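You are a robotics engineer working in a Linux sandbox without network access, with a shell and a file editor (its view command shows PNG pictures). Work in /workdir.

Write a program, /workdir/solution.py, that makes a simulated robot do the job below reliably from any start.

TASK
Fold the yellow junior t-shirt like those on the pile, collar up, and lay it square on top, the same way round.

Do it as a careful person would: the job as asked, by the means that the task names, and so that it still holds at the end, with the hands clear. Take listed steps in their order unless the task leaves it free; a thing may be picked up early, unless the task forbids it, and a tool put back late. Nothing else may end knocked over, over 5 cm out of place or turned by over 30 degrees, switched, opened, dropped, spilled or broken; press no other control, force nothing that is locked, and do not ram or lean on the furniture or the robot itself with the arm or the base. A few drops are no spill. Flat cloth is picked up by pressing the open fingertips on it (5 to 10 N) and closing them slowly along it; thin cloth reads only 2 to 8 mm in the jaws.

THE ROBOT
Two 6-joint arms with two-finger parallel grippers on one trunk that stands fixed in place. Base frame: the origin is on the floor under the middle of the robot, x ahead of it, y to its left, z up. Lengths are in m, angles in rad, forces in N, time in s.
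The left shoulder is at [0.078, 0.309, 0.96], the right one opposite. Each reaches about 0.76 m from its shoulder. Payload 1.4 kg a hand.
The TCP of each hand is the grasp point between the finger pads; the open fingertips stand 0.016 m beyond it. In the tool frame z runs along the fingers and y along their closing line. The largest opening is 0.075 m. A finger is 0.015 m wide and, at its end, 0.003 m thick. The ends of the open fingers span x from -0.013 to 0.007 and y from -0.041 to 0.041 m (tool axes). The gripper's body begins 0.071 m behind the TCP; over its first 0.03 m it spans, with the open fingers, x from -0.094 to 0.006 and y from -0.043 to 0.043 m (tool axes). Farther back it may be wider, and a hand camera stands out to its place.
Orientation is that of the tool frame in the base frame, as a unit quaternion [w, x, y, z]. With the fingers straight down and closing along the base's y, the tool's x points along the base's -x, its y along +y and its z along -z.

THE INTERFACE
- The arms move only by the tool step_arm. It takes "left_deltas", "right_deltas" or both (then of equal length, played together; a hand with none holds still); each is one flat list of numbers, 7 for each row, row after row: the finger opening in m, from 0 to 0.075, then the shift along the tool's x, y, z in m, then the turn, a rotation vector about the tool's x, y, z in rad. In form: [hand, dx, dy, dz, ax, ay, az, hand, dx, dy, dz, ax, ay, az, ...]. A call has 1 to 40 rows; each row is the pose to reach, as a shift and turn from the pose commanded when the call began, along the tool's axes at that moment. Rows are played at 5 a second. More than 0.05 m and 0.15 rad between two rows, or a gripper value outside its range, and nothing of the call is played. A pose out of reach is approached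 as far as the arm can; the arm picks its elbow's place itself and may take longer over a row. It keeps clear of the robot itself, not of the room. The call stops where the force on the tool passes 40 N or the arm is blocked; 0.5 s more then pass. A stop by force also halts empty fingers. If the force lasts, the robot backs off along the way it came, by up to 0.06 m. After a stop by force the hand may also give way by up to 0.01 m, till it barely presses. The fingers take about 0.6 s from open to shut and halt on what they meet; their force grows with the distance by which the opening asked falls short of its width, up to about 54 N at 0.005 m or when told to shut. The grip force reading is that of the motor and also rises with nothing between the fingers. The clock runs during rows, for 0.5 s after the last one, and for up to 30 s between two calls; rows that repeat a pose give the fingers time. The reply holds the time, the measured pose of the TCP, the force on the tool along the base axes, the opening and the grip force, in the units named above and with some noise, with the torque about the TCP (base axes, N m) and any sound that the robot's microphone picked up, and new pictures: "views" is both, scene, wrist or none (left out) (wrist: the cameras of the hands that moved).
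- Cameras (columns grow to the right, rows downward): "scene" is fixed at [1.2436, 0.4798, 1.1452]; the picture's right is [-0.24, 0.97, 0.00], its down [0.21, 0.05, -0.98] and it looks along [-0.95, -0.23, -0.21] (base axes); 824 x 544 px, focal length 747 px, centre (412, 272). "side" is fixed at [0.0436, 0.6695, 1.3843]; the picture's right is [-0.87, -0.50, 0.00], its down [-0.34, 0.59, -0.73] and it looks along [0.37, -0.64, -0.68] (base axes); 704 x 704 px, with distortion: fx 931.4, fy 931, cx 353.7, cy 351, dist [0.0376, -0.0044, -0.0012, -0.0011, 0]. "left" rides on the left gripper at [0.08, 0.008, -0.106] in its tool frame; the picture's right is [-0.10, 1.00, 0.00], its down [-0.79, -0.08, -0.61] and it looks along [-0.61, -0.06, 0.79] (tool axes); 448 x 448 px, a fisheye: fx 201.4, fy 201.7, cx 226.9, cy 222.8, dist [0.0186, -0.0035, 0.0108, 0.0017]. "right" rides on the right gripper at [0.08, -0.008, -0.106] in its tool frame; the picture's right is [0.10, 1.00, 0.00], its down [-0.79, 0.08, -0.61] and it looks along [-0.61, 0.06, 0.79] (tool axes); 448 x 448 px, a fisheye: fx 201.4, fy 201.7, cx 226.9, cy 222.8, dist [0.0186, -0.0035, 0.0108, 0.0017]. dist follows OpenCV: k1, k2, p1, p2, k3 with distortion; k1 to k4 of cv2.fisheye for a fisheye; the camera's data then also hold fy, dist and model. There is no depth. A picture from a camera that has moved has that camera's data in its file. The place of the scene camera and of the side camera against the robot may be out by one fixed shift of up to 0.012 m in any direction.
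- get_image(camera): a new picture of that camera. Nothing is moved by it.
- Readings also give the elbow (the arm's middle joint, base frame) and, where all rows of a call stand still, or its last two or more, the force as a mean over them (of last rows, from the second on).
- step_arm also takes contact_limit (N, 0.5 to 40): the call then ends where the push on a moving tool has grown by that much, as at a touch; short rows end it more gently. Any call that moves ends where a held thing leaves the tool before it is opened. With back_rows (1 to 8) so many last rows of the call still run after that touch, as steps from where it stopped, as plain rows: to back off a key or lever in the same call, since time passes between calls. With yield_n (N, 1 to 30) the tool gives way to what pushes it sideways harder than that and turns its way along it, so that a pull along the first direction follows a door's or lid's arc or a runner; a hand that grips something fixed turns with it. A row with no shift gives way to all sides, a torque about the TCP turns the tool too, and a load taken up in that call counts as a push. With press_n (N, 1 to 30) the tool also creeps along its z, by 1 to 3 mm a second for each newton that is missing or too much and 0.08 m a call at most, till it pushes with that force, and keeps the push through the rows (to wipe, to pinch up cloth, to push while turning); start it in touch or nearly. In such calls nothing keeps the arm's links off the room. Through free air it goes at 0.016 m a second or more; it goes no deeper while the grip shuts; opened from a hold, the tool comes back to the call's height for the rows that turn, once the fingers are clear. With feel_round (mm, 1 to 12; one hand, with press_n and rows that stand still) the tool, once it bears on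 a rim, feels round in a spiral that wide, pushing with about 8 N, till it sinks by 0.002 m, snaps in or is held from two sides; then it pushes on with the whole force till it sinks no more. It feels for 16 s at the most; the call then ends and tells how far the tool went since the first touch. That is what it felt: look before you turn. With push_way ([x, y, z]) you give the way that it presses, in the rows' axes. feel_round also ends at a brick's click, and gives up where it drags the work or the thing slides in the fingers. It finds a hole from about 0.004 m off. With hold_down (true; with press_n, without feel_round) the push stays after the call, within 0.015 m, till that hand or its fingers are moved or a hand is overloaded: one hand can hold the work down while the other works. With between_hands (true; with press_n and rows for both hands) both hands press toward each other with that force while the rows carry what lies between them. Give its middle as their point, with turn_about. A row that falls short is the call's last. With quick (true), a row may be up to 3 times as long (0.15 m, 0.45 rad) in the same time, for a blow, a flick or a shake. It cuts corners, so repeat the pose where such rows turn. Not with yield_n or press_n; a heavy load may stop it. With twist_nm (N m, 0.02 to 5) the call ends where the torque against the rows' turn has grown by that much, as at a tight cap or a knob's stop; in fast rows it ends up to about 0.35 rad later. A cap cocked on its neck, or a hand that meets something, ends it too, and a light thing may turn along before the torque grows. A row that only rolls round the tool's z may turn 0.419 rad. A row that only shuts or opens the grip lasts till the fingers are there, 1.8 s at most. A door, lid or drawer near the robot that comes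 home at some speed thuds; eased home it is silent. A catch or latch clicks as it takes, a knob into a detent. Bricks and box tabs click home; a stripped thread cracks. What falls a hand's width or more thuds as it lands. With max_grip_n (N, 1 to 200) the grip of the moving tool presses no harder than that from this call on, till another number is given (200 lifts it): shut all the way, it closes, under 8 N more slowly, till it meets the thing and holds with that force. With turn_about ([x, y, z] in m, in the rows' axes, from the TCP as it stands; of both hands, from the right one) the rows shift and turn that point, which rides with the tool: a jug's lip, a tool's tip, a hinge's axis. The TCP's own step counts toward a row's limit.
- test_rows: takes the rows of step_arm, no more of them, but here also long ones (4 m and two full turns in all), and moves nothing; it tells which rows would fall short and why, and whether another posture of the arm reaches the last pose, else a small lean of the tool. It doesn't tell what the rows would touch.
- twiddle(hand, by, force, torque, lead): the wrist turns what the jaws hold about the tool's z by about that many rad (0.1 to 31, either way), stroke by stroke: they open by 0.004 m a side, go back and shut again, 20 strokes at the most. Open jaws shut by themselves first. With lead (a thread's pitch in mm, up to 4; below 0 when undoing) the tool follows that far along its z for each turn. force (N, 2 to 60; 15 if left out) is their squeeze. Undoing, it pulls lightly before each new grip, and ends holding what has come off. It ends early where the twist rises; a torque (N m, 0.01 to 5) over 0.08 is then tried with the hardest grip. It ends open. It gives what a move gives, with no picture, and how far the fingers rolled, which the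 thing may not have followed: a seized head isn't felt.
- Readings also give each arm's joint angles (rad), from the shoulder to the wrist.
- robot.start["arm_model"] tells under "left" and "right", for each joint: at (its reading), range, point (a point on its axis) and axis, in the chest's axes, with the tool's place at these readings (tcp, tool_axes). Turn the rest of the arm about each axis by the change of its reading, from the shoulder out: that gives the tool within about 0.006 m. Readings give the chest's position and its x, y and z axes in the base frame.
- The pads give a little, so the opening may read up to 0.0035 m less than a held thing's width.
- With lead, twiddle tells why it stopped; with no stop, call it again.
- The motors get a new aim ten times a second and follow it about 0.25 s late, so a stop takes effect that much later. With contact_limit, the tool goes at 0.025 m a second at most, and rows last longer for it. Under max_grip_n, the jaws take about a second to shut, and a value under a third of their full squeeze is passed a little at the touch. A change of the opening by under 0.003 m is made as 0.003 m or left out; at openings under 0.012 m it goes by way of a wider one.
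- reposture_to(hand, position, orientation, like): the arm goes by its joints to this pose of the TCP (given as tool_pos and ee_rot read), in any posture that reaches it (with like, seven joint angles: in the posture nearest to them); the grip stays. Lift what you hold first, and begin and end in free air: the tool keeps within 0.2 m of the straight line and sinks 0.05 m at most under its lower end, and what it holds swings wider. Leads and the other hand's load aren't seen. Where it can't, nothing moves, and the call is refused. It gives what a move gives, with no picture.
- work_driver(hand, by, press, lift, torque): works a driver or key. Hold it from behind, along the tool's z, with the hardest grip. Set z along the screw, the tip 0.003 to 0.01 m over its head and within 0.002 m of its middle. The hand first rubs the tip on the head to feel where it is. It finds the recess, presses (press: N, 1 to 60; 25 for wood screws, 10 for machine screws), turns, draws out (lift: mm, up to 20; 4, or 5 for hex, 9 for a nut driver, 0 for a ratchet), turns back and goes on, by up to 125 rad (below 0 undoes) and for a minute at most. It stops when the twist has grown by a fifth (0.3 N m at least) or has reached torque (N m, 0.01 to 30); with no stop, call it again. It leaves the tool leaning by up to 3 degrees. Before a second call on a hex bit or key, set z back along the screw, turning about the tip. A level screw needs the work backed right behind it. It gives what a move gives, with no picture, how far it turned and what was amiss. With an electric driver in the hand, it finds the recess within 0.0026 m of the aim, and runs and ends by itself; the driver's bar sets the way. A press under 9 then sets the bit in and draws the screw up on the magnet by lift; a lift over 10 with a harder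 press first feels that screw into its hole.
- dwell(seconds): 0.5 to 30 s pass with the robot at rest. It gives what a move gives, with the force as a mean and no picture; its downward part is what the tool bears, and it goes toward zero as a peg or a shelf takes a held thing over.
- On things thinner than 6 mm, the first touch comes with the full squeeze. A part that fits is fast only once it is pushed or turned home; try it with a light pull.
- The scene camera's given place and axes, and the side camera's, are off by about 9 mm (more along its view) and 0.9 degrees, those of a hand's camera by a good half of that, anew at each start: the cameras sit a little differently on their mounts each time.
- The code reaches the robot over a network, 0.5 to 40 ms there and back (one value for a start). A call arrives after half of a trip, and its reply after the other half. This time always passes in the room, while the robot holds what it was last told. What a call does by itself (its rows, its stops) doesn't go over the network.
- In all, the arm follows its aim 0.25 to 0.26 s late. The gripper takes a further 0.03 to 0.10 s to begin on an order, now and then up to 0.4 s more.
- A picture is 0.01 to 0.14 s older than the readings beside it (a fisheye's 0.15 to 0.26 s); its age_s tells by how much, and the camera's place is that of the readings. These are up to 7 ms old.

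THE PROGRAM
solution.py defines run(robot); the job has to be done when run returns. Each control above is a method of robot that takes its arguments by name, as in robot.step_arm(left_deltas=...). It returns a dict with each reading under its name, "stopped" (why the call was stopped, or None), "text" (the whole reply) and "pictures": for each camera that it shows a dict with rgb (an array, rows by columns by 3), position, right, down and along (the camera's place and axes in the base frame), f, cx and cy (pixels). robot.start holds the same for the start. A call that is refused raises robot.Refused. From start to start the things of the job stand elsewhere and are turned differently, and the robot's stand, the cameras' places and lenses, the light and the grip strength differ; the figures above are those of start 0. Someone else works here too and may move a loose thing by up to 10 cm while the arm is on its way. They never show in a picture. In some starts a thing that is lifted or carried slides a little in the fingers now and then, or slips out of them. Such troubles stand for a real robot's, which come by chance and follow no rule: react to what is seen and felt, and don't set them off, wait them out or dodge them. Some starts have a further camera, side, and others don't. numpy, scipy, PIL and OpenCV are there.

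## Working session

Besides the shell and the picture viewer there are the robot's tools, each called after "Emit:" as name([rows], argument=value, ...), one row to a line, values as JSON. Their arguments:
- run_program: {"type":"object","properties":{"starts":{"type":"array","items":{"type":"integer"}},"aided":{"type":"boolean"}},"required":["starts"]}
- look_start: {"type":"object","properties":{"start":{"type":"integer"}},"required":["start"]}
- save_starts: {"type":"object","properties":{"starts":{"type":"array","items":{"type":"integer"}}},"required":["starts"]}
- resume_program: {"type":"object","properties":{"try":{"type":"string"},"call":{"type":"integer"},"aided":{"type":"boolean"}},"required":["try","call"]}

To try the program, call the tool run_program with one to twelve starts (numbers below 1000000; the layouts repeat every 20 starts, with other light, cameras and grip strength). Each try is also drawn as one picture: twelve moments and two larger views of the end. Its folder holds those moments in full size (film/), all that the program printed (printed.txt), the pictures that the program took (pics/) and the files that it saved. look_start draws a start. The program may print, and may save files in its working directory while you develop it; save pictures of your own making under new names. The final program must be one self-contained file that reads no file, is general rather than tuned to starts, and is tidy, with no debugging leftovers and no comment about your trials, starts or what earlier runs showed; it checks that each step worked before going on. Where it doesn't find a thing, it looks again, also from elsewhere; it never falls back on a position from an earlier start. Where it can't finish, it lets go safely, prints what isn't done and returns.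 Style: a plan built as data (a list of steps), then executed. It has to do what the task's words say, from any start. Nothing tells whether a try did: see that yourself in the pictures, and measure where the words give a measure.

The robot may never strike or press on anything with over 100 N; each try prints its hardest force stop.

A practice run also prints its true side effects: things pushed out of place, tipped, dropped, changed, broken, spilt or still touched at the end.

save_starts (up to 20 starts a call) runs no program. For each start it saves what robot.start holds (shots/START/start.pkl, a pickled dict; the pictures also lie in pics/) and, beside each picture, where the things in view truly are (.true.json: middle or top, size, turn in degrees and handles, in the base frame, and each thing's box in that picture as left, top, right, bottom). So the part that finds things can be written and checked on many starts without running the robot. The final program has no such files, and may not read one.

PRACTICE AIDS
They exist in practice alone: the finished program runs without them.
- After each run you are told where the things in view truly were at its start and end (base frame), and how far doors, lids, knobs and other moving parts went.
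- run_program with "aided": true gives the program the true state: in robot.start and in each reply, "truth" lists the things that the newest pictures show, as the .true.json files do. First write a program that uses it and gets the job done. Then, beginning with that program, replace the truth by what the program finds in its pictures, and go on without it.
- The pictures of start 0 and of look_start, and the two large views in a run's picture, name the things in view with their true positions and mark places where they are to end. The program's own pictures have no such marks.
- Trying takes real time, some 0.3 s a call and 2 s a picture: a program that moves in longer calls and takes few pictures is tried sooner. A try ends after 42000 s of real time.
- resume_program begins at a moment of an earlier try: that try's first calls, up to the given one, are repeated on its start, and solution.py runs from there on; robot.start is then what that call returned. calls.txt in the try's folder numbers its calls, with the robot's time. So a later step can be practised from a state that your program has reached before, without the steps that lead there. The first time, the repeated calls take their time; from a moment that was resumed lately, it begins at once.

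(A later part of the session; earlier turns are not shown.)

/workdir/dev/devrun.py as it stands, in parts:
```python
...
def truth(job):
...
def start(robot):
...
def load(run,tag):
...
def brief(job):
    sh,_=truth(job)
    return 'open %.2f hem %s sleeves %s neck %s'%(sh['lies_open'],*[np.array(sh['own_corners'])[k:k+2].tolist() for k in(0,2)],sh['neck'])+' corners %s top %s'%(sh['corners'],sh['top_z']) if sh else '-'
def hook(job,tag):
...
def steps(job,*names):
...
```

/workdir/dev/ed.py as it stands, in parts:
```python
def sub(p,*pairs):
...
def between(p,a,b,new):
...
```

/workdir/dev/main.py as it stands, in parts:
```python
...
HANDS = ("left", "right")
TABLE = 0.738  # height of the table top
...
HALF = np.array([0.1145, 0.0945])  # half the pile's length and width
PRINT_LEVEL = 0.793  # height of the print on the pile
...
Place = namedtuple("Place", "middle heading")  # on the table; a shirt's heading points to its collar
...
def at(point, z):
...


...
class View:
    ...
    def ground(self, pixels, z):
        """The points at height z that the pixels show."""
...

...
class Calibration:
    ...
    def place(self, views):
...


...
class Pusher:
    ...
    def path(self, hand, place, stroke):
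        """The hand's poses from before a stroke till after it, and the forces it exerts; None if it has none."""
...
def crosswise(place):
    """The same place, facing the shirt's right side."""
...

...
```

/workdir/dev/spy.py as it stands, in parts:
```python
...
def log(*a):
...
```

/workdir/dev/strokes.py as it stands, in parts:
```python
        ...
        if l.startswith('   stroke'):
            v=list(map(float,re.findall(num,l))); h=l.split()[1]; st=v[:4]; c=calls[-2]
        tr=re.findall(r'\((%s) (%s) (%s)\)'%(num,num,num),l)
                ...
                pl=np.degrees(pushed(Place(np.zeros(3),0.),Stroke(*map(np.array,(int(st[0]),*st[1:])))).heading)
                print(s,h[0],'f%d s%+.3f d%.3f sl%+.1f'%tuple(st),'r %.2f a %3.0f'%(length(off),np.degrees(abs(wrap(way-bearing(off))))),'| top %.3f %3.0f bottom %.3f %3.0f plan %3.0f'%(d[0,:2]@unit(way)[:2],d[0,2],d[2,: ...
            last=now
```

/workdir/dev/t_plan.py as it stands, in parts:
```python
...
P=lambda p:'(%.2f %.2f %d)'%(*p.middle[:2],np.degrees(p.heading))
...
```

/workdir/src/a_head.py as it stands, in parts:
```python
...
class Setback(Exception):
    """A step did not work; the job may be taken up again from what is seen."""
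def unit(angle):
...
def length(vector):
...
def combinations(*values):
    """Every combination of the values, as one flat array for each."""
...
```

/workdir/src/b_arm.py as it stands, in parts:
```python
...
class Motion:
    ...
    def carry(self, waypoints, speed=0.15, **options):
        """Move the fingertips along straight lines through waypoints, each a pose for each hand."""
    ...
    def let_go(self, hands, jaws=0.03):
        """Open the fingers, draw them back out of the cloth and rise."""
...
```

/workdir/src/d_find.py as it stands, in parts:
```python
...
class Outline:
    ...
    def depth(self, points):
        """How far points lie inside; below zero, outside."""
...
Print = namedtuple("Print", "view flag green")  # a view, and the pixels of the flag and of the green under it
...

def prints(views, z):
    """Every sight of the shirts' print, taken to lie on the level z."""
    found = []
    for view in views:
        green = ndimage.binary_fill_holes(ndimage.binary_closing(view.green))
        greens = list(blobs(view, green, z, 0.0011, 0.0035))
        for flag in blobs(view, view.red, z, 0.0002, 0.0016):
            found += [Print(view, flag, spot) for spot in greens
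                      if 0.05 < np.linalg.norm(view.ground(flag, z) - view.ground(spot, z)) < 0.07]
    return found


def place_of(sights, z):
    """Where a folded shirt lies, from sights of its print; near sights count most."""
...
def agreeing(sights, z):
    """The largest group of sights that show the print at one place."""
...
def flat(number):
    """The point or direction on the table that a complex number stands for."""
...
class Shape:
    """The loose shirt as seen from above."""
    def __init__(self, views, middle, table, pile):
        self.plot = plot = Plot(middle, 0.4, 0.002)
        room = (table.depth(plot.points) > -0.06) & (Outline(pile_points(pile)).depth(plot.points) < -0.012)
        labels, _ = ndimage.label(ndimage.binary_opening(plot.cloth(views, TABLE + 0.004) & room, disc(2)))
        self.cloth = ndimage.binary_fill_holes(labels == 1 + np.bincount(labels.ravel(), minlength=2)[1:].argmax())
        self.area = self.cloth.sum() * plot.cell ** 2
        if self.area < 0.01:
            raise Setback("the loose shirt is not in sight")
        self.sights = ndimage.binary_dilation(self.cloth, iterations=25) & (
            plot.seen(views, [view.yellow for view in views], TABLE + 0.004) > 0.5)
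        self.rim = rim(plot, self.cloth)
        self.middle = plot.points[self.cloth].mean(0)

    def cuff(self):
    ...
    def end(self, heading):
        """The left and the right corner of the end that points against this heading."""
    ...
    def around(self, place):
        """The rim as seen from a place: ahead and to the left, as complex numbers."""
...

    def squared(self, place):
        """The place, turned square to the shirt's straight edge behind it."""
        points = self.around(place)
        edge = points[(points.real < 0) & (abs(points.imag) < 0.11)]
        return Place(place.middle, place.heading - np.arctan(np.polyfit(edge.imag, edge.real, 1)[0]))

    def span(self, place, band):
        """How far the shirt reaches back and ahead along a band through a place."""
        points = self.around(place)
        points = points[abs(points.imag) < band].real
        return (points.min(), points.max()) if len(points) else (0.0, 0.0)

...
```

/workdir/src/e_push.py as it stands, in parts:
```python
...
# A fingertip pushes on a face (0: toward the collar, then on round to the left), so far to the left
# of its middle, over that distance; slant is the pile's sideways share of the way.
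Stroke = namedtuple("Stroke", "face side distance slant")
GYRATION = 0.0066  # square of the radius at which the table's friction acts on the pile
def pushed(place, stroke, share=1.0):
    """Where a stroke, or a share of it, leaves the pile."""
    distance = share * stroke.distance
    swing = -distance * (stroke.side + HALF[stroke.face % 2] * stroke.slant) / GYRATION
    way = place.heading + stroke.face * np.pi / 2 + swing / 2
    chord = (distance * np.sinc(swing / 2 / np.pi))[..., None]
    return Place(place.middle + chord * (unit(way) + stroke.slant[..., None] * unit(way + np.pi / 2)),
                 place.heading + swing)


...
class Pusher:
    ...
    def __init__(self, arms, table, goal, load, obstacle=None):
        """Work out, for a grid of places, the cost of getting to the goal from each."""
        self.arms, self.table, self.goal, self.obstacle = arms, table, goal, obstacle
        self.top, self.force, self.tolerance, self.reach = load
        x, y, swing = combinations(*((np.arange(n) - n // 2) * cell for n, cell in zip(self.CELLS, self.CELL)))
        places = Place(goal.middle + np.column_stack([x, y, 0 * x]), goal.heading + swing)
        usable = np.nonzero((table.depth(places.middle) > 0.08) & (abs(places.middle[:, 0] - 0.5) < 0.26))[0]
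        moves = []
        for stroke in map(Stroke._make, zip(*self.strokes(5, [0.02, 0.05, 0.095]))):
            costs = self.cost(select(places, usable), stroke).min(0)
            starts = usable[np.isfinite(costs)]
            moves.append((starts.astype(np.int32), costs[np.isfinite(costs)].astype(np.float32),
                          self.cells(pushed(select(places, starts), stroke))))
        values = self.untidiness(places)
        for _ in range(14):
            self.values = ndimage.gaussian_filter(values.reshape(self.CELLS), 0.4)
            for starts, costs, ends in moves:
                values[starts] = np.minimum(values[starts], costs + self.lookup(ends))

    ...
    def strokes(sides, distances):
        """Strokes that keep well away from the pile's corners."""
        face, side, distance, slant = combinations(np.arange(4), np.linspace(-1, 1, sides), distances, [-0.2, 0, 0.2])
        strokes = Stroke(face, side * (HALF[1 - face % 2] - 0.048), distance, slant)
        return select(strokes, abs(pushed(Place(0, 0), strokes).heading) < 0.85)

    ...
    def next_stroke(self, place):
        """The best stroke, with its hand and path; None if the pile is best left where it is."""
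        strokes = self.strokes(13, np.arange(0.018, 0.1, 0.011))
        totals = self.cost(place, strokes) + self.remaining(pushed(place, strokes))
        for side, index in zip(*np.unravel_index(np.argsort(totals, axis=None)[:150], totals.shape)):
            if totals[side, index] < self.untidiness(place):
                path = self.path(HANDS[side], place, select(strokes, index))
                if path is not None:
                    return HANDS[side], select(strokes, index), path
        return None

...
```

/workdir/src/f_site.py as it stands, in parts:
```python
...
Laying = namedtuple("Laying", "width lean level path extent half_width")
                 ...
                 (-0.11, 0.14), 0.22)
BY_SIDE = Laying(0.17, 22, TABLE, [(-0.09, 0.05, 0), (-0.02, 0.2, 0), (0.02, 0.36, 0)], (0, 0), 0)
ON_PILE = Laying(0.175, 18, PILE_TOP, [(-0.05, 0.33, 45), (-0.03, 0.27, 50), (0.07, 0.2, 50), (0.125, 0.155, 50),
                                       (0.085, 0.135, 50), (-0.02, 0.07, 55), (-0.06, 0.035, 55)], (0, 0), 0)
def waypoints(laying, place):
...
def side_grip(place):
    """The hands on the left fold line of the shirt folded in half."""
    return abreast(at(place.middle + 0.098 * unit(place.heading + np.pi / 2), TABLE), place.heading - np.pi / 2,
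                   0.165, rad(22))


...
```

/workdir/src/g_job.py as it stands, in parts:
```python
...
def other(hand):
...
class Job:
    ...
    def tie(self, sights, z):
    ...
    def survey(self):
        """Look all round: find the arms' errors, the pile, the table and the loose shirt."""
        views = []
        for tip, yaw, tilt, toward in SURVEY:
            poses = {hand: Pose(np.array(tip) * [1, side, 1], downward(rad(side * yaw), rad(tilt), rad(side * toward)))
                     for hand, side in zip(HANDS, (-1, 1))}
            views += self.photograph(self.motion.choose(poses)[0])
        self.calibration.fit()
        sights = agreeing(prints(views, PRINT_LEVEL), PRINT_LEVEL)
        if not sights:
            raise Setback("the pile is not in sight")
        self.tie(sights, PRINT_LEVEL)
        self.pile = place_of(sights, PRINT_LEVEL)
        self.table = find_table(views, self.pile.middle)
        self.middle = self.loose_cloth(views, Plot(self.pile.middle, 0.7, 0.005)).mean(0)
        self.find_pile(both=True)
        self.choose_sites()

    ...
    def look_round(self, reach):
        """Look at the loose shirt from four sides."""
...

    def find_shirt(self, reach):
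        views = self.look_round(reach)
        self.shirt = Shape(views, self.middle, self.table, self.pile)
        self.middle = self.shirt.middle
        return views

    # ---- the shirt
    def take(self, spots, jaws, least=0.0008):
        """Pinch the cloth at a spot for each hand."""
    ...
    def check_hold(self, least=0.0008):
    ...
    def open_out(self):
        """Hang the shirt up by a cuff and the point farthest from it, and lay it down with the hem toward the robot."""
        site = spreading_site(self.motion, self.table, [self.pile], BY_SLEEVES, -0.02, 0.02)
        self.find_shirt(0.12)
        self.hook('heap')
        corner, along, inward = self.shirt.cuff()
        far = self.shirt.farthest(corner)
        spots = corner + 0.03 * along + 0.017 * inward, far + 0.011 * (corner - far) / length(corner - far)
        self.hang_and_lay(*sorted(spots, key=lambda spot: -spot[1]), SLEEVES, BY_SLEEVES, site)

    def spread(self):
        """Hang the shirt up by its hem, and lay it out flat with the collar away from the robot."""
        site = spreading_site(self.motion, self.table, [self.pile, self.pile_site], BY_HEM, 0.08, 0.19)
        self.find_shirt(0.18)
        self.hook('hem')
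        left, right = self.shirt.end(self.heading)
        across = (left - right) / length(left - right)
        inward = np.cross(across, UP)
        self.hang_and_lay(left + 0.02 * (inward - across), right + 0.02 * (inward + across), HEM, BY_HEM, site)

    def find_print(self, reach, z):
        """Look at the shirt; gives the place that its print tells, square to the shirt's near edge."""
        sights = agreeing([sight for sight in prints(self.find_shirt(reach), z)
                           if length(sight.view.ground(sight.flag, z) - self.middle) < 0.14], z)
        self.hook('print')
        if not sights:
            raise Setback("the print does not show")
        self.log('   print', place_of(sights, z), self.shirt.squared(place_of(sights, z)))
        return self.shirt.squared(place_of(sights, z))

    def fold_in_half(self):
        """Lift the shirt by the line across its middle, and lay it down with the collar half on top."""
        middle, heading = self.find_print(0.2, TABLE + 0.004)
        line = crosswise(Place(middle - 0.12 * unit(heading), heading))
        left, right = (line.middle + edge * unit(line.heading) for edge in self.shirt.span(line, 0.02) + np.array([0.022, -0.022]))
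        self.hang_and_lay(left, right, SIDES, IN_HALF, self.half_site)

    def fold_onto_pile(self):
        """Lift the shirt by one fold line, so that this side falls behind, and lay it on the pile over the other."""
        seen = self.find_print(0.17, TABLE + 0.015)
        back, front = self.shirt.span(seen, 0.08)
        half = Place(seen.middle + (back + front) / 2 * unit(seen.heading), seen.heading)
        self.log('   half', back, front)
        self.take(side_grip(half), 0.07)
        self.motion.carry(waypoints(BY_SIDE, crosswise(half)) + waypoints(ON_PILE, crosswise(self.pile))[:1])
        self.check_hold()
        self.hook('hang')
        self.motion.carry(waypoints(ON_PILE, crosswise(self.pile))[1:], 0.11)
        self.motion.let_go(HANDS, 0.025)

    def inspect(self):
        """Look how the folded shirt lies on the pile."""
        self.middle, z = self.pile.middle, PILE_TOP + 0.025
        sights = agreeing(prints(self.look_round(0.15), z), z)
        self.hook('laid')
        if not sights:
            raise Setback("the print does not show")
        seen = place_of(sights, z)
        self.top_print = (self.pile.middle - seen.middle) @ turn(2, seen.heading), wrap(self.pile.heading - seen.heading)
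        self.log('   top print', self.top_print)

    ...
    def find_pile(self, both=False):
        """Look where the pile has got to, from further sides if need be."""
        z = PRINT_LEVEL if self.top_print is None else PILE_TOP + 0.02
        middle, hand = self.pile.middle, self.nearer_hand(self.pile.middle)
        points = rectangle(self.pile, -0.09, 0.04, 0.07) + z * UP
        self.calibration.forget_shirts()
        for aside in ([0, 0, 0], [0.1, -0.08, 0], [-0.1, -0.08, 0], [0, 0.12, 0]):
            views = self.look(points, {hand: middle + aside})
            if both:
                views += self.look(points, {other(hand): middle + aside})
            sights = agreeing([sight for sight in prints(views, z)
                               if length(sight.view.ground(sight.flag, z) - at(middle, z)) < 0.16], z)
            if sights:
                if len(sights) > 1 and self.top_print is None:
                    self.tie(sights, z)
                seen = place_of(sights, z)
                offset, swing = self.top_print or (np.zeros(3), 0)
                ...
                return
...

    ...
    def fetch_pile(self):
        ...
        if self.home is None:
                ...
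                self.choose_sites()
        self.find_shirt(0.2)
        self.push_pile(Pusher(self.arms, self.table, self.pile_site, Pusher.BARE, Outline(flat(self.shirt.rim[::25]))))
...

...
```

```bash
cd /workdir; for s in 16 10 13 7 3 14; do echo == $s; grep -v '^  \[' runs/069_start$s/log.txt | grep -v '^==' | cut -c1-200 | grep -E 'FAIL|width|level|end |Error|print' | tr '\n' ';' | sed 's/  */ /g'; echo; done; python3 dev/strokes.py 69 16,10,13,7,3,14; rm -f v/s.png; python3 dev/shape.py 69 print 16,10,13,7,3,14 0.33 380 2
```

```text
== 16
 width 0.186 tension 0.001; width 0.236 tension 0.001; width 0.286 tension 0.003; width 0.336 tension 0.000; width 0.386 tension 0.003; width 0.436 tension 0.013; width 0.486 tension 0.033; width 0.266 tension 0.003; width 0.296 tension 0.015; level -0.0026; end 0.0044; level -0.0028; end 0.0046;>> FAILED Setback('the print does not show') Traceback (most recent call last):; middle, heading = self.find_print(0.2, TABLE + 0.004); File "/workdir/dev/main.py", line 1359, in find_print; raise Setback("the print does not show");main.Setback: the print does not show;
== 10
 width 0.185 tension 0.001; width 0.235 tension 0.006; width 0.285 tension 0.004; width 0.335 tension 0.005; width 0.385 tension 0.008; width 0.435 tension 0.017; width 0.485 tension 0.032; width 0.262 tension 0.002; width 0.292 tension 0.012; level -0.0012; end 0.0060; level -0.0035; end 0.0056; level -0.0014; end 0.0061;>> FAILED Setback('the print does not show') Traceback (most recent call last):; middle, heading = self.find_print(0.2, TABLE + 0.004); File "/workdir/dev/main.py", line 1359, in find_print; raise Setback("the print does not show");main.Setback: the print does not show;
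== 13
 width 0.191 tension 0.001; width 0.241 tension 0.005; width 0.291 tension 0.004; width 0.341 tension 0.006; width 0.391 tension 0.007; width 0.441 tension 0.028; width 0.244 tension 0.005; width 0.274 tension 0.013; level -0.0007; end 0.0063; level 0.0002; end 0.0032; level -0.0027; end 0.0061;>> FAILED Setback('the print does not show') Traceback (most recent call last):; middle, heading = self.find_print(0.2, TABLE + 0.004); File "/workdir/dev/main.py", line 1359, in find_print; raise Setback("the print does not show");main.Setback: the print does not show;
== 7
 width 0.188 tension -0.001; width 0.238 tension 0.005; width 0.288 tension 0.005; width 0.338 tension 0.006; width 0.388 tension 0.012; width 0.438 tension 0.026; width 0.228 tension -0.000; width 0.258 tension 0.015; level -0.0006; end 0.0063; level 0.0011; end 0.0043; level 0.0006; end 0.0057; level 0.0026; end 0.0052; level 0.0012; end 0.0026; level 0.0016; end 0.0054;>> FAILED Setback('the print does not show') Traceback (most recent call last):; middle, heading = self.find_print(0.2, TABLE + 0.004); File "/workdir/dev/main.py", line 1359, in find_print; raise Setback("the print does not show");main.Setback: the print does not show;
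== 3
 width 0.189 tension 0.002; width 0.239 tension 0.006; width 0.289 tension 0.006; width 0.339 tension 0.007; width 0.389 tension 0.012; width 0.439 tension 0.030; width 0.254 tension 0.000; width 0.284 tension 0.013; level -0.0025; end 0.0067; level -0.0041; end 0.0052; level -0.0032; end 0.0038; level -0.0012; end 0.0091; level -0.0024; end 0.0057; level -0.0029; end 0.0041; level -0.0024; end 0.0076; level -0.0026; end 0.0052; level 0.0007; end 0.0044;>> FAILED Setback('the print does not show') Traceback (most recent call last):; middle, heading = self.find_print(0.2, TABLE + 0.004); File "/workdir/dev/main.py", line 1359, in find_print; raise Setback("the print does not show");main.Setback: the print does not show;
== 14
 width 0.191 tension -0.003; width 0.241 tension 0.004; width 0.291 tension 0.002; width 0.341 tension 0.005; width 0.391 tension 0.008; width 0.441 tension 0.020; width 0.252 tension 0.004; width 0.282 tension 0.011; width 0.312 tension 0.027; level -0.0022; end 0.0055; level -0.0007; end 0.0050; level -0.0024; end 0.0056; level 0.0011; end 0.0051; level -0.0052; end 0.0048; level -0.0026; end 0.0060;>> FAILED Setback('the print does not show') Traceback (most recent call last):; middle, heading = self.find_print(0.2, TABLE + 0.004); File "/workdir/dev/main.py", line 1359, in find_print; raise Setback("the print does not show");main.Setback: the print does not show;
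16 r f1 s-0.067 d0.062 sl+0.2 r 0.51 a 102 | top 0.057  36 bottom 0.060  36 plan  26 
16 r f1 s-0.033 d0.062 sl+0.0 r 0.50 a 127 | top 0.060  23 bottom 0.065  23 plan  18 
10 r f3 s-0.055 d0.062 sl-0.2 r 0.33 a 107 | top 0.061  37 bottom 0.059  37 plan  40 
10 r f2 s-0.046 d0.062 sl-0.2 r 0.45 a 149 | top 0.050  25 bottom 0.050  25 plan  37 
10 r f0 s-0.046 d0.051 sl+0.0 r 0.41 a  95 | top 0.051  21 bottom 0.056  20 plan  21 SHEAR
13 l f3 s+0.011 d0.073 sl-0.2 r 0.61 a  67 | top 0.084   5 bottom 0.075   5 plan   5 SHEAR
13 l f3 s-0.067 d0.051 sl-0.2 r 0.57 a  51 | top 0.054  34 bottom 0.044  31 plan  38 SHEAR
13 r f1 s-0.011 d0.062 sl-0.2 r 0.47 a 119 | top 0.059  18 bottom 0.056  18 plan  16 
7 r f3 s+0.033 d0.095 sl-0.2 r 0.56 a 109 | top 0.090 -30 bottom 0.083 -28 plan -12 SHEAR
7 r f3 s-0.067 d0.018 sl-0.2 r 0.46 a 133 | top 0.016   7 bottom 0.015   7 plan  13 
7 r f3 s-0.011 d0.029 sl-0.2 r 0.49 a 121 | top 0.029   3 bottom 0.028   4 plan   8 
7 r f1 s-0.067 d0.095 sl+0.2 r 0.50 a  90 | top 0.080  45 bottom 0.089  45 plan  39 SHEAR
7 r f1 s-0.055 d0.095 sl+0.2 r 0.53 a 118 | top 0.080  35 bottom 0.077  36 plan  30 SHEAR
7 r f0 s-0.031 d0.051 sl+0.2 r 0.34 a  65 | top 0.055  10 bottom 0.050   9 plan   4 
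3 r f1 s+0.044 d0.029 sl+0.2 r 0.51 a 117 | top 0.035 -17 bottom 0.042 -17 plan -16 SHEAR
3 r f3 s+0.033 d0.095 sl-0.2 r 0.56 a 106 | top 0.091 -25 bottom 0.094 -25 plan -12 
3 r f3 s-0.067 d0.029 sl-0.2 r 0.47 a 124 | top 0.027  17 bottom 0.024  17 plan  21 
3 r f1 s-0.044 d0.095 sl+0.2 r 0.54 a  99 | top 0.095  37 bottom 0.098  37 plan  21 
3 r f1 s+0.055 d0.018 sl+0.2 r 0.47 a 128 | top 0.027 -14 bottom 0.022 -13 plan -12 
3 r f1 s-0.044 d0.095 sl+0.2 r 0.53 a 108 | top 0.094  39 bottom 0.099  39 plan  21 
3 r f1 s+0.067 d0.018 sl+0.2 r 0.45 a 140 | top 0.024 -12 bottom 0.030 -12 plan -13 SHEAR
3 r f1 s-0.044 d0.084 sl+0.2 r 0.51 a 117 | top 0.085  34 bottom 0.082  35 plan  19 
3 l f2 s-0.046 d0.051 sl+0.0 r 0.62 a  85 | top 0.045  14 bottom 0.046  14 plan  21 
14 r f3 s+0.000 d0.051 sl+0.2 r 0.22 a  72 | top 0.058 -15 bottom 0.059 -11 plan  -8 SHEAR
14 r f1 s+0.033 d0.095 sl-0.2 r 0.35 a 142 | top 0.091 -20 bottom 0.089 -19 plan -12 
14 r f1 s-0.033 d0.073 sl-0.2 r 0.33 a 106 | top 0.067  36 bottom 0.074  35 plan  33 
14 l f3 s-0.033 d0.095 sl+0.2 r 0.58 a   7 | top 0.101  11 bottom 0.098  12 plan  12 
14 r f1 s-0.044 d0.051 sl-0.2 r 0.45 a 140 | top 0.047  27 bottom 0.046  24 plan  28 SHEAR
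14 r f0 s-0.039 d0.051 sl+0.0 r 0.32 a  86 | top 0.050  20 bottom 0.048  18 plan  17 
```

View /workdir/v/s.png

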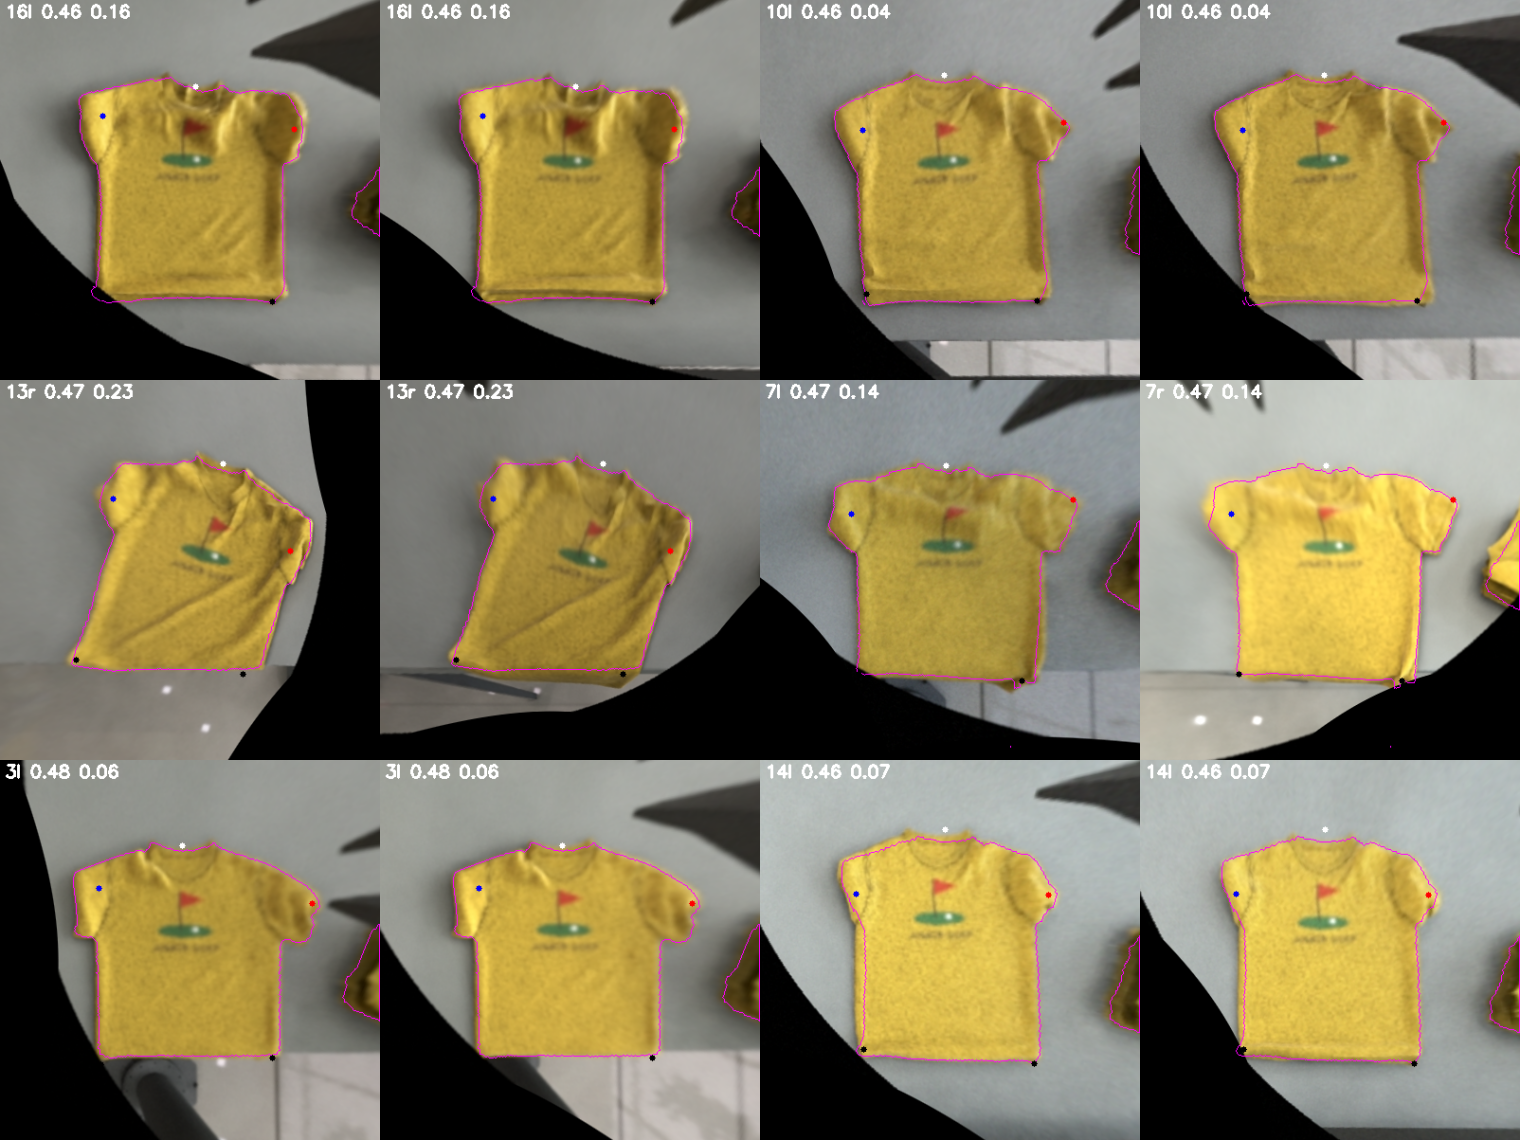

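```bash
cd /workdir
cat > /tmp/pr.py <<'EOF'
import sys; sys.path.insert(0,'/workdir/dev')
from devrun import *
for s in (16,10,13,7,3,14):
    job,_=load(f'069_start{s}','print'); z=TABLE+.004; sh,_=truth(job)
    for v in job.calibration.views[-4:]:
        green = ndimage.binary_fill_holes(ndimage.binary_closing(v.green)); out=[]
        for name,mask in(('g',green),('r',v.red)):
            labels,n=ndimage.label(mask)
            for l in range(1,n+1):
                r,c=np.nonzero(labels==l); px=np.column_stack([c,r]); p=v.ground(px,z)
                a=abs(np.cross(v.ground(px+[1,0],z)-p,v.ground(px+[0,1],z)-p)[:,2]).sum()
                if a>1e-4 and length(p.mean(0)-at(job.middle,z))<.2: out.append('%s %.4f %s'%(name,a,(p.mean(0)-sh['neck'])[:2].round(3)))
        print(s,v.hand[0],out)
EOF
python3 /tmp/pr.py
```

```text
16 l ['g 0.0015 [-0.129  0.014]', 'r 0.0008 [-0.071  0.001]']
16 r ['g 0.0014 [-0.132  0.006]', 'r 0.0007 [-0.068  0.006]']
16 l ['g 0.0015 [-0.13   0.011]', 'r 0.0009 [-0.068 -0.   ]']
16 r ['g 0.0015 [-0.126  0.003]', 'r 0.0004 [-0.069  0.007]']
10 l ['g 0.0016 [-0.151  0.001]', 'r 0.0006 [-0.093 -0.003]']
10 r ['g 0.0015 [-0.153 -0.004]', 'r 0.0005 [-0.096 -0.006]']
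10 l ['g 0.0016 [-0.151  0.   ]', 'r 0.0006 [-0.094 -0.003]']
10 r ['g 0.0016 [-0.151 -0.007]', 'r 0.0006 [-0.094 -0.009]']
13 l ['g 0.0014 [-0.159  0.044]', 'r 0.0006 [-0.109  0.019]']
13 r ['g 0.0015 [-0.164  0.034]', 'r 0.0004 [-0.113  0.015]']
13 l ['g 0.0015 [-0.161  0.04 ]', 'r 0.0005 [-0.111  0.019]']
13 r ['g 0.0015 [-0.16   0.029]', 'r 0.0005 [-0.109  0.01 ]']
7 l ['g 0.0016 [-0.14  -0.002]', 'r 0.0005 [-0.086 -0.013]']
7 r ['g 0.0014 [-0.14  -0.006]', 'r 0.0004 [-0.081  0.002]']
7 l ['g 0.0015 [-0.139 -0.004]', 'r 0.0004 [-0.081 -0.016]']
7 r ['g 0.0015 [-0.138 -0.008]', 'r 0.0005 [-0.082  0.002]']
3 l ['g 0.0015 [-0.147 -0.002]', 'r 0.0006 [-0.092 -0.008]']
3 r ['g 0.0016 [-0.15  -0.012]', 'r 0.0006 [-0.095 -0.016]']
3 l ['g 0.0015 [-0.149 -0.004]', 'r 0.0006 [-0.094 -0.01 ]']
3 r ['g 0.0016 [-0.148 -0.013]', 'r 0.0006 [-0.093 -0.018]']
14 l ['g 0.0015 [-0.155  0.011]', 'r 0.0006 [-0.099  0.006]']
14 r ['g 0.0014 [-0.161 -0.009]', 'r 0.0005 [-0.105 -0.012]']
14 l ['g 0.0014 [-0.161  0.004]', 'r 0.0005 [-0.106 -0.001]']
14 r ['g 0.0015 [-0.156 -0.011]', 'r 0.0005 [-0.1   -0.014]']
```

```bash
cd /workdir && cat > /tmp/e.py <<'EOF'
import sys; sys.path.insert(0,'/workdir/dev')
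from ed import *
sub('e_push.py','''# of its middle, over that distance; slant is the pile's sideways share of the way.
Stroke = namedtuple("Stroke", "face side distance slant")''','''# of its middle, over that distance.
Stroke = namedtuple("Stroke", "face side distance")''',
'-distance * (stroke.side + HALF[stroke.face % 2] * stroke.slant) / GYRATION','-distance * stroke.side / GYRATION',
'''    return Place(place.middle + chord * (unit(way) + stroke.slant[..., None] * unit(way + np.pi / 2)),
                 place.heading + swing)''','''    return Place(place.middle + chord * unit(way), place.heading + swing)''',
'face, side, distance, slant = combinations(np.arange(4), np.linspace(-1, 1, sides), distances, [-0.2, 0, 0.2])','face, side, distance = combinations(np.arange(4), np.linspace(-1, 1, sides), distances)',
'Stroke(face, side * (HALF[1 - face % 2] - 0.048), distance, slant)','Stroke(face, side * (HALF[1 - face % 2] - 0.04), distance)',
'self.strokes(5, [0.02, 0.05, 0.095])','self.strokes(7, [0.02, 0.04, 0.065, 0.095])','self.strokes(13,','self.strokes(19,')
between('g_job.py','    def find_print(','    def fold_in_half','''    def find_print(self, reach, z):
        """Look at the shirt; gives the place that its print tells, square to the shirt's near edge."""
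        views = self.look_round(reach)
        sights = agreeing(prints(views, z, self.middle, 0.18), z)
        self.hook('print')
        if not sights:
            raise Setback("the print does not show")
        self.tie(sights, z)
        self.find_shirt(views)
        self.log('   print', place_of(sights, z), self.shirt.squared(place_of(sights, z)))
        return self.shirt.squared(place_of(sights, z))

''')
sub('g_job.py','''    def find_shirt(self, reach):
        views = self.look_round(reach)
        self.shirt = Shape(views, self.middle, self.table, self.pile)
        self.middle = self.shirt.middle
        return views
''','''    def find_shirt(self, views):
        self.shirt = Shape(views, self.middle, self.table, self.pile)
        self.middle = self.shirt.middle
''','self.find_shirt(0.12)','self.find_shirt(self.look_round(0.12))','self.find_shirt(0.18)','self.find_shirt(self.look_round(0.18))',
'self.find_shirt(0.2)','self.find_shirt(self.look_round(0.2))',
'agreeing(prints(views, PRINT_LEVEL), PRINT_LEVEL)','agreeing(prints(views, PRINT_LEVEL, (0.4, 0), 1.0), PRINT_LEVEL)',
'agreeing(prints(self.look_round(0.15), z), z)','agreeing(prints(self.look_round(0.15), z, self.middle, 0.1), z)',
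'''agreeing([sight for sight in prints(views, z)
                               if length(sight.view.ground(sight.flag, z) - at(middle, z)) < 0.16], z)''','agreeing(prints(views, z, middle, 0.16), z)')
sub('d_find.py','''def prints(views, z):
    """Every sight of the shirts' print, taken to lie on the level z."""''','''def prints(views, z, near, within):
    """Every sight of the shirts' print near a spot, taken to lie on the level z."""''',
'''            found += [Print(view, flag, spot) for spot in greens
                      if 0.05 < np.linalg.norm(view.ground(flag, z) - view.ground(spot, z)) < 0.07]''','''            point = view.ground(flag, z)
            found += [Print(view, flag, spot) for spot in greens
                      if 0.046 < length(point - view.ground(spot, z)) < 0.07 and length(point - at(near, z)) < within]''')
EOF
python3 /tmp/e.py && python3 dev/build.py && sed -i "s/st=v\[:4\]/st=v[:3]/; s/d%.3f sl%+.1f'/d%.3f'/" dev/strokes.py && cat > /tmp/pr.py <<'EOF'
import sys; sys.path.insert(0,'/workdir/dev')
from devrun import *
for s in (16,10,13,7,3,14):
    job,_=load(f'069_start{s}','print'); z=TABLE+.005; sh,_=truth(job); V=job.calibration.views[-4:]
    S=agreeing(prints(V,z,job.middle,.18),z)
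    f=lambda:[((x.view.ground(x.green,z)-sh['neck'])[:2]*1e3).round().astype(int).tolist() for x in S]
    a=f(); job.tie(S,z); job.find_shirt(V); pl=place_of(S,z); sq=job.shirt.squared(pl)
    print(s,a,f(),P(pl),P(sq),np.round(job.shirt.span(sq,.02),3),np.round(job.shirt.span(crosswise(Place(sq.middle-.12*unit(sq.heading),sq.heading)),.02),3), (np.array(job.shirt.end(sq.heading))-np.array(sh['own_corners'])[:2])[:,:2].round(3).tolist())
EOF
python3 /tmp/pr.py; cd dev && (python3 t_plan.py 0 1 2 3 4 5 6 7 8 9 > /tmp/p1.log 2>&1 & python3 t_plan.py 10 11 12 13 14 15 16 17 18 19 > /tmp/p2.log 2>&1; wait); cat /tmp/p1.log /tmp/p2.log | sed 's/S1.*A (/A (/'
```

```text
16 [[-129, 13], [-132, 7], [-130, 11], [-127, 5]] [[-129, 13], [-132, 7], [-130, 11], [-127, 5]] (0.566 0.165 4) (0.566 0.165 -0) [-0.296  0.079] [-0.153  0.164] [[0.013, 0.009], [-0.004, -0.002]]
10 [[-151, 0], [-153, -3], [-151, -1], [-151, -6]] [[-151, -2], [-152, 0], [-151, -2], [-151, -4]] (0.562 0.055 5) (0.562 0.055 0) [-0.297  0.089] [-0.147  0.169] [[-0.017, -0.005], [-0.002, -0.003]]
13 [[-165, 35], [-162, 40], [-160, 31]] [[-159, 37], [-158, 37], [-159, 35]] (0.549 0.199 -14) (0.549 0.199 0) [-0.256  0.125] [-0.212  0.136] [[-0.011, 0.006], [0.009, -0.032]]
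7 [[-140, -3], [-141, -5], [-140, -5], [-138, -7]] [[-139, -2], [-142, -7], [-140, -3], [-139, -8]] (0.565 0.150 4) (0.565 0.150 -4) [-0.28   0.079] [-0.149  0.175] [[0.002, -0.002], [-0.002, -0.021]]
3 [[-147, -3], [-151, -11], [-149, -5], [-148, -12]] [[-147, -7], [-148, -7], [-147, -7], [-147, -6]] (0.568 0.073 3) (0.568 0.073 -0) [-0.276  0.094] [-0.157  0.17 ] [[0.014, 0.005], [0.004, -0.012]]
14 [[-155, 10], [-162, -8], [-162, 3], [-156, -10]] [[-154, 2], [-155, 0], [-155, -1], [-153, -3]] (0.568 0.085 4) (0.568 0.085 -1) [-0.302  0.091] [-0.145  0.168] [[-0.008, 0.02], [0.004, 0.003]]
0 pile (0.54 0.17 55) A (0.54 0.02 45) B (0.46 0.36 80) cost 3.38 2+1s
    out l2:0.07 r0:0.08 r0:0.10 l0:0.08 left 0.008 0 | back l2:0.06 l2:0.08 l3:0.08 left 0.006 2
1 pile (0.47 -0.47 7) A (0.51 -0.02 55) B (0.43 -0.32 80) cost 0.91 2+1s
    out r1:0.03 r1:0.10 r1:0.05 r0:0.05 l2:0.06 left 0.003 1 | back r2:0.06 r3:0.10 left 0.012 3
2 pile (0.44 -0.32 -24) A (0.51 0.02 55) B (0.43 -0.24 50) cost 0.98 2+1s
    out r1:0.04 r1:0.06 r3:0.02 left 0.005 2 | back r1:0.03 r3:0.10 left 0.017 6
3 pile (0.51 -0.53 -12) A (0.51 -0.02 55) B (0.46 -0.32 80) cost 1.04 1+1s
    out r1:0.04 r1:0.10 r1:0.10 r1:0.10 r1:0.04 l3:0.03 l2:0.10 l2:0.03 left 0.004 0 | back r2:0.07 r3:0.07 r3:0.10 left 0.007 4
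4 pile (0.69 -0.09 50) A (0.54 -0.06 55) B (0.52 0.28 80) cost 2.46 1+1s
    out r0:0.04 r0:0.02 left 0.374 6 | back l3:0.03 l3:0.02 left 0.072 0
5 pile (0.47 -0.35 12) A (0.51 -0.02 55) B (0.43 -0.28 59) cost 0.75 2+1s
    out r1:0.10 left 0.015 7 | back r3:0.10 left 0.000 0
6 pile (0.69 0.01 31) A (0.54 -0.06 55) B (0.52 0.28 80) cost 2.20 2+1s
    out l3:0.02 l3:0.02 r1:0.05 r1:0.02 r1:0.02 left 0.291 99 | back l0:0.03 left 0.069 36
7 pile (0.56 -0.33 -13) A (0.51 0.06 45) B (0.46 -0.24 50) cost 0.80 2+1s
    out r1:0.08 r1:0.10 r1:0.05 l2:0.07 l2:0.04 r3:0.04 left 0.002 0 | back r3:0.10 r0:0.05 left 0.007 1
8 pile (0.55 -0.47 -25) A (0.51 -0.02 55) B (0.43 -0.32 70) cost 0.96 2+1s
    out r1:0.06 r1:0.10 r1:0.10 r1:0.08 l3:0.03 l2:0.10 l2:0.07 left 0.005 1 | back r3:0.08 r3:0.07 r0:0.05 left 0.006 1
9 pile (0.39 -0.27 13) A (0.51 0.06 55) B (0.40 -0.20 59) cost 1.00 3+1s
    out r1:0.04 r0:0.04 left 0.003 2 | back r1:0.04 l3:0.10 left 0.017 2
10 pile (0.43 -0.31 -2) A (0.51 0.02 55) B (0.43 -0.24 50) cost 0.96 3+1s
    out r1:0.06 r0:0.03 left 0.007 0 | back r3:0.02 r1:0.04 r3:0.10 left 0.010 1
11 pile (0.54 -0.44 31) A (0.51 -0.02 55) B (0.46 -0.32 80) cost 0.80 2+1s
    out r0:0.10 r0:0.10 r0:0.10 r0:0.08 r0:0.06 l2:0.10 l2:0.10 l2:0.10 left 0.004 0 | back r2:0.04 r3:0.10 r3:0.04 left 0.005 1
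12 pile (0.48 -0.48 4) A (0.51 -0.02 55) B (0.43 -0.32 80) cost 0.93 2+1s
    out r1:0.04 r1:0.08 r1:0.07 r0:0.04 l2:0.06 left 0.004 1 | back r2:0.05 r3:0.10 r3:0.04 left 0.005 0
13 pile (0.50 -0.15 -14) A (0.51 0.06 45) B (0.46 -0.24 50) cost 0.83 2+1s
    out l3:0.07 l3:0.06 r1:0.06 l3:0.02 left 0.002 4 | back r0:0.05 r1:0.06 left 0.008 2
14 pile (0.29 -0.42 13) A (0.51 -0.02 55) B (0.40 -0.32 80) cost 0.83 2+1s
    out r3:0.10 r3:0.04 r1:0.10 r1:0.10 r1:0.07 l3:0.05 r2:0.04 r0:0.06 left 0.001 0 | back r2:0.10 r2:0.06 left 0.011 1
15 pile (0.39 -0.39 32) A (0.51 -0.02 55) B (0.40 -0.28 80) cost 0.97 2+1s
    out r1:0.04 r0:0.08 left 0.001 1 | back r2:0.07 r3:0.04 left 0.010 3
16 pile (0.48 -0.34 -4) A (0.51 0.02 55) B (0.43 -0.24 59) cost 0.69 2+1s
    out r1:0.06 r1:0.07 left 0.019 6 | back l3:0.10 r3:0.04 left 0.007 2
17 pile (0.47 -0.22 14) A (0.51 0.02 55) B (0.43 -0.24 59) cost 0.76 3+1s
    out r1:0.04 l2:0.05 left 0.018 2 | back r0:0.05 r3:0.04 left 0.003 2
18 pile (0.64 -0.13 71) A (0.47 0.14 45) B (0.58 -0.20 80) cost 1.15 2+1s
    out l2:0.07 r0:0.07 r0:0.05 l2:0.10 l2:0.03 left 0.014 1 | back r0:0.07 l3:0.04 left 0.002 1
19 pile (0.45 -0.47 -28) A (0.51 -0.02 55) B (0.43 -0.28 59) cost 1.04 2+1s
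    out r1:0.10 r1:0.10 r0:0.02 left 0.003 4 | back r3:0.08 r3:0.07 r3:0.05 left 0.008 2
```

```bash
cd /workdir && cat > /tmp/e.py <<'EOF'
import sys; sys.path.insert(0,'/workdir/dev')
from ed import *
between('d_find.py','    def squared(','    def span(','''    def squared(self, place):
        """The place, turned square to the shirt's straight edges behind it."""
        points = self.around(place)
        slants = np.angle((np.roll(points, 15) - np.roll(points, -15)) ** 4) / 4
        edges = (points.real < -0.06) & (abs(slants) < 0.3) & self.borne
        return Place(place.middle, place.heading + (np.median(slants[edges]) if edges.any() else 0))

''')
sub('d_find.py','''        self.middle = plot.points[self.cloth].mean(0)
''','''        self.borne = table.depth(flat(self.rim)) > 0.015
        self.middle = plot.points[self.cloth].mean(0)
''')
sub('f_site.py','''BY_SIDE = Laying(0.17,''','''BY_SIDE = Laying(0.155,''','ON_PILE = Laying(0.175, 18,','ON_PILE = Laying(0.16, 20,','0.165, rad(22))','0.15, rad(24))')
between('g_job.py','    def fold_onto_pile(','    def inspect','''    def fold_onto_pile(self):
        """Lift the shirt by one fold line, so that this side falls behind, and lay it on the pile over the other."""
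        seen = self.find_print(0.17, TABLE + 0.015)
        back, front = self.shirt.span(seen, 0.08)
        held = Place(seen.middle + (back + 0.095) * unit(seen.heading), seen.heading)
        goal = crosswise(Place(self.pile.middle + (0.095 - (front - back) / 2) * unit(self.pile.heading), self.pile.heading))
        self.log('   half', back, front)
        self.take(side_grip(held), 0.07)
        self.motion.carry(waypoints(BY_SIDE, crosswise(held)) + waypoints(ON_PILE, goal)[:1])
        self.check_hold()
        self.hook('hang')
        self.motion.carry(waypoints(ON_PILE, goal)[1:], 0.11)
        self.motion.let_go(HANDS, 0.025)

''')
EOF
python3 /tmp/e.py && python3 dev/build.py && python3 /tmp/pr.py | cut -d']' -f11-; grep 'CK print' runs/069_start*/log.txt; cat > solution.py <<'EOF'
import sys; sys.path.insert(0,'/workdir/dev')
from devrun import *
def run(robot):
    job,_=start(robot)
    steps(job,'fold_in_half','fold_onto_pile','inspect','return_pile')
EOF
grep -o "own_corners.\{0,200\}" runs/03[2-3]*/printed.txt | tail -3
```

```text
 (0.566 0.165 4) (0.566 0.165 0) [-0.296  0.079] [-0.154  0.164] [[0.013, 0.009], [-0.003, -0.004]]
 (0.562 0.055 5) (0.562 0.055 3) [-0.301  0.091] [-0.155  0.162] [[-0.017, -0.005], [-0.002, -0.003]]
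 [[-0.009, 0.007], [0.007, -0.03]]
 (0.565 0.150 4) (0.565 0.150 -1) [-0.28   0.078] [-0.155  0.166] [[0.002, -0.002], [-0.002, -0.021]]
 (0.568 0.073 3) (0.568 0.073 -0) [-0.276  0.094] [-0.157  0.17 ] [[0.014, 0.005], [0.004, -0.012]]
 (0.568 0.085 4) (0.568 0.085 -0) [-0.302  0.092] [-0.147  0.166] [[-0.008, 0.02], [0.004, 0.003]]
runs/069_start10/log.txt:== CK print call 62 t=201.5
runs/069_start13/log.txt:== CK print call 62 t=206.1
runs/069_start14/log.txt:== CK print call 78 t=250.3
runs/069_start16/log.txt:== CK print call 59 t=191.9
runs/069_start3/log.txt:== CK print call 92 t=295.6
runs/069_start7/log.txt:== CK print call 77 t=243.6
```

Emit:
resume_program(try="069_start10", call=62, aided=true)

```text
start 10: the program ran to its end; ended at 410 s after 68 calls; force stops 0; side effects: none; picture: runs/070_start10/film.png
truly, at the start (base frame, m): yellow junior t-shirt middle [0.37, -0.038, 0.77], its own corners (two of the hem, then the upper outer ends) [[0.334, -0.039, 0.742], [0.374, -0.062, 0.742], [0.405, -0.123, 0.741], [0.371, 0.057, 0.741]], the middle of its top edge [0.434, -0.027, 0.741], 20% lying open; folded yellow t-shirt middle [0.43, -0.311, 0.792], turned -92.0 degrees; folded yellow t-shirt middle [0.429, -0.311, 0.771], turned -91.0 degrees; folded yellow t-shirt middle [0.434, -0.319, 0.75], turned -93.0 degrees
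truly, at the end (base frame, m): yellow junior t-shirt middle [0.421, -0.306, 0.817], its own corners (two of the hem, then the upper outer ends) [[0.516, -0.286, 0.804], [0.508, -0.301, 0.804], [0.464, -0.295, 0.803], [0.427, -0.353, 0.816]], the middle of its top edge [0.527, -0.323, 0.804], 26% lying open; folded yellow t-shirt middle [0.438, -0.306, 0.792], turned -97.0 degrees; folded yellow t-shirt middle [0.436, -0.31, 0.771], turned -96.0 degrees; folded yellow t-shirt middle [0.434, -0.301, 0.75], turned -90.0 degrees
```

```bash
cd /workdir; grep -v '^  \[' runs/070_start10/log.txt | cut -c1-330; ls runs/070_start10 runs/070_start10/film
```

```text
resumed /workdir/runs/069_start10/ck_print_201.5_0.376_-0.053.pkl 0.0002999999999999878
>> fold_in_half
  truth open 0.85 hem [[0.277, 0.188, 0.744], [0.266, -0.109, 0.742]] sleeves [[0.576, -0.155, 0.741], [0.563, 0.195, 0.741]] neck [0.659, 0.053, 0.742] corners [[0.593, 0.242, 0.746], [0.265, 0.183, 0.751], [0.264, -0.11, 0.752], [0.588, -0.154, 0.747]] top 0.771 pile (0.415 -0.364 81) (0.419 -0.365 81) (0.425 -0.367 83) (0.431
== CK print call 64 t=205.7
   print Place(middle=array([0.561, 0.055, 0.   ]), heading=np.float64(0.09590974076428482)) Place(middle=array([0.561, 0.055, 0.   ]), heading=np.float64(0.06457808199525913))
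   width 0.273 tension 0.006
   width 0.293 tension 0.014
== CK hang7 call 72 t=221.2
>> fold_onto_pile
  truth open 0.53 hem [[0.443, 0.169, 0.743], [0.681, -0.038, 0.742]] sleeves [[0.674, -0.131, 0.741], [0.405, 0.148, 0.741]] neck [0.575, 0.092, 0.742] corners [[0.383, 0.181, 0.759], [0.315, 0.043, 0.75], [0.551, -0.182, 0.751], [0.681, -0.038, 0.742]] top 0.766 pile (0.415 -0.364 81) 
== CK print call 78 t=237.7
   print Place(middle=array([0.501, 0.018, 0.   ]), heading=np.float64(0.8848660016518748)) Place(middle=array([0.501, 0.018, 0.   ]), heading=np.float64(0.8244745839227376))
   half -0.1192740135830601 0.11043862510441026
== CK hang9 call 84 t=260.0
>> inspect
  truth open 0.26 hem [[0.402, -0.286, 0.804], [0.417, -0.294, 0.804]] sleeves [[0.41, -0.338, 0.803], [0.466, -0.377, 0.817]] neck [0.439, -0.276, 0.804] corners [[0.355, -0.266, 0.823], [0.321, -0.462, 0.832], [0.456, -0.494, 0.827], [0.527, -0.286, 0.819]] top 0.842 pile (0.415 -0.364 81) (0.419 -0.365 81) (0.425 -0.367 83) (
== CK laid call 90 t=277.9
   top print (array([0.004, 0.013, 0.   ]), np.float64(-0.0645190618316116))
>> return_pile
    level 0.0037
    end 0.0062
   stroke right Stroke(face=np.int64(0), side=np.float64(0.0545), distance=np.float64(0.039999999999999994)) Place(middle=array([ 0.428, -0.326,  0.   ]), heading=np.float64(1.0876688858605073))
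  pile (0.435 -0.325 64) true (0.437 -0.327 62) (0.433 -0.331 63) (0.438 -0.332 60)
    level 0.0042
    end 0.0055
   stroke right Stroke(face=np.int64(0), side=np.float64(0.0545), distance=np.float64(0.073)) Place(middle=array([ 0.485, -0.273,  0.   ]), heading=np.float64(0.5063660605653498))
  pile (0.505 -0.262 34) true (0.506 -0.267 32) (0.504 -0.272 33) (0.505 -0.279 32)
    level 0.0018
    end 0.0060
   stroke right Stroke(face=np.int64(3), side=np.float64(0.07450000000000001), distance=np.float64(0.028999999999999998)) Place(middle=array([ 0.517, -0.288,  0.   ]), heading=np.float64(0.26704031692107066))
  pile (0.515 -0.294 15) true (0.515 -0.295 12) (0.515 -0.291 13) (0.509 -0.296 19)
    level 0.0011
    end 0.0050
   stroke right Stroke(face=np.int64(1), side=np.float64(0.03311111111111111), distance=np.float64(0.028999999999999998)) Place(middle=array([ 0.509, -0.265,  0.   ]), heading=np.float64(0.11173794933233833))
  pile (0.507 -0.257 6) true (0.507 -0.262 2) (0.508 -0.259 3) (0.502 -0.255 9)
    level 0.0013
    end 0.0055
   stroke right Stroke(face=np.int64(1), side=np.float64(-0.016555555555555566), distance=np.float64(0.051000000000000004)) Place(middle=array([ 0.499, -0.207,  0.   ]), heading=np.float64(0.22595817068741944))
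  pile (0.491 -0.204 21) true (0.494 -0.208 18) (0.493 -0.209 19) (0.488 -0.214 25)
    level 0.0015
    end 0.0069
   stroke right Stroke(face=np.int64(1), side=np.float64(0.07450000000000001), distance=np.float64(0.039999999999999994)) Place(middle=array([ 0.486, -0.165,  0.   ]), heading=np.float64(-0.08357005963478537))
  pile (0.486 -0.162 -10) true (0.487 -0.166 -14) (0.484 -0.171 -12) (0.481 -0.168 -7)
    level -0.0009
    end 0.0069
   stroke left Stroke(face=np.int64(3), side=np.float64(0.01655555555555555), distance=np.float64(0.073)) Place(middle=array([ 0.467, -0.233,  0.   ]), heading=np.float64(-0.35286768151761727))
  pile (0.454 -0.223 -32) true (0.451 -0.225 -36) (0.447 -0.221 -35) (0.446 -0.215 -29)
    level -0.0015
    end 0.0051
   stroke left Stroke(face=np.int64(3), side=np.float64(-0.0413888888888889), distance=np.float64(0.084)) Place(middle=array([ 0.43 , -0.303,  0.   ]), heading=np.float64(-0.024159029133621335))
  pile (0.437 -0.303 -3) true (0.438 -0.306 -7) (0.436 -0.310 -6) (0.434 -0.301 0)
>> done
mem 210 cpu 8
runs/070_start10:
calls.txt
ck_hang7_221.2_0.494_-0.000.pkl
ck_hang9_260.0_0.344_-0.443.pkl
ck_laid_277.9_0.313_-0.400.pkl
ck_print_205.7_0.384_-0.052.pkl
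ck_print_237.7_0.469_-0.014.pkl
film
film.png
log.txt
pics
printed.txt
solution.py

runs/070_start10/film:
00_0s.png
01_31s.png
02_53s.png
03_77s.png
04_97s.png
05_131s.png
06_160s.png
07_210s.png
08_246s.png
09_293s.png
10_345s.png
11_410s.png
```

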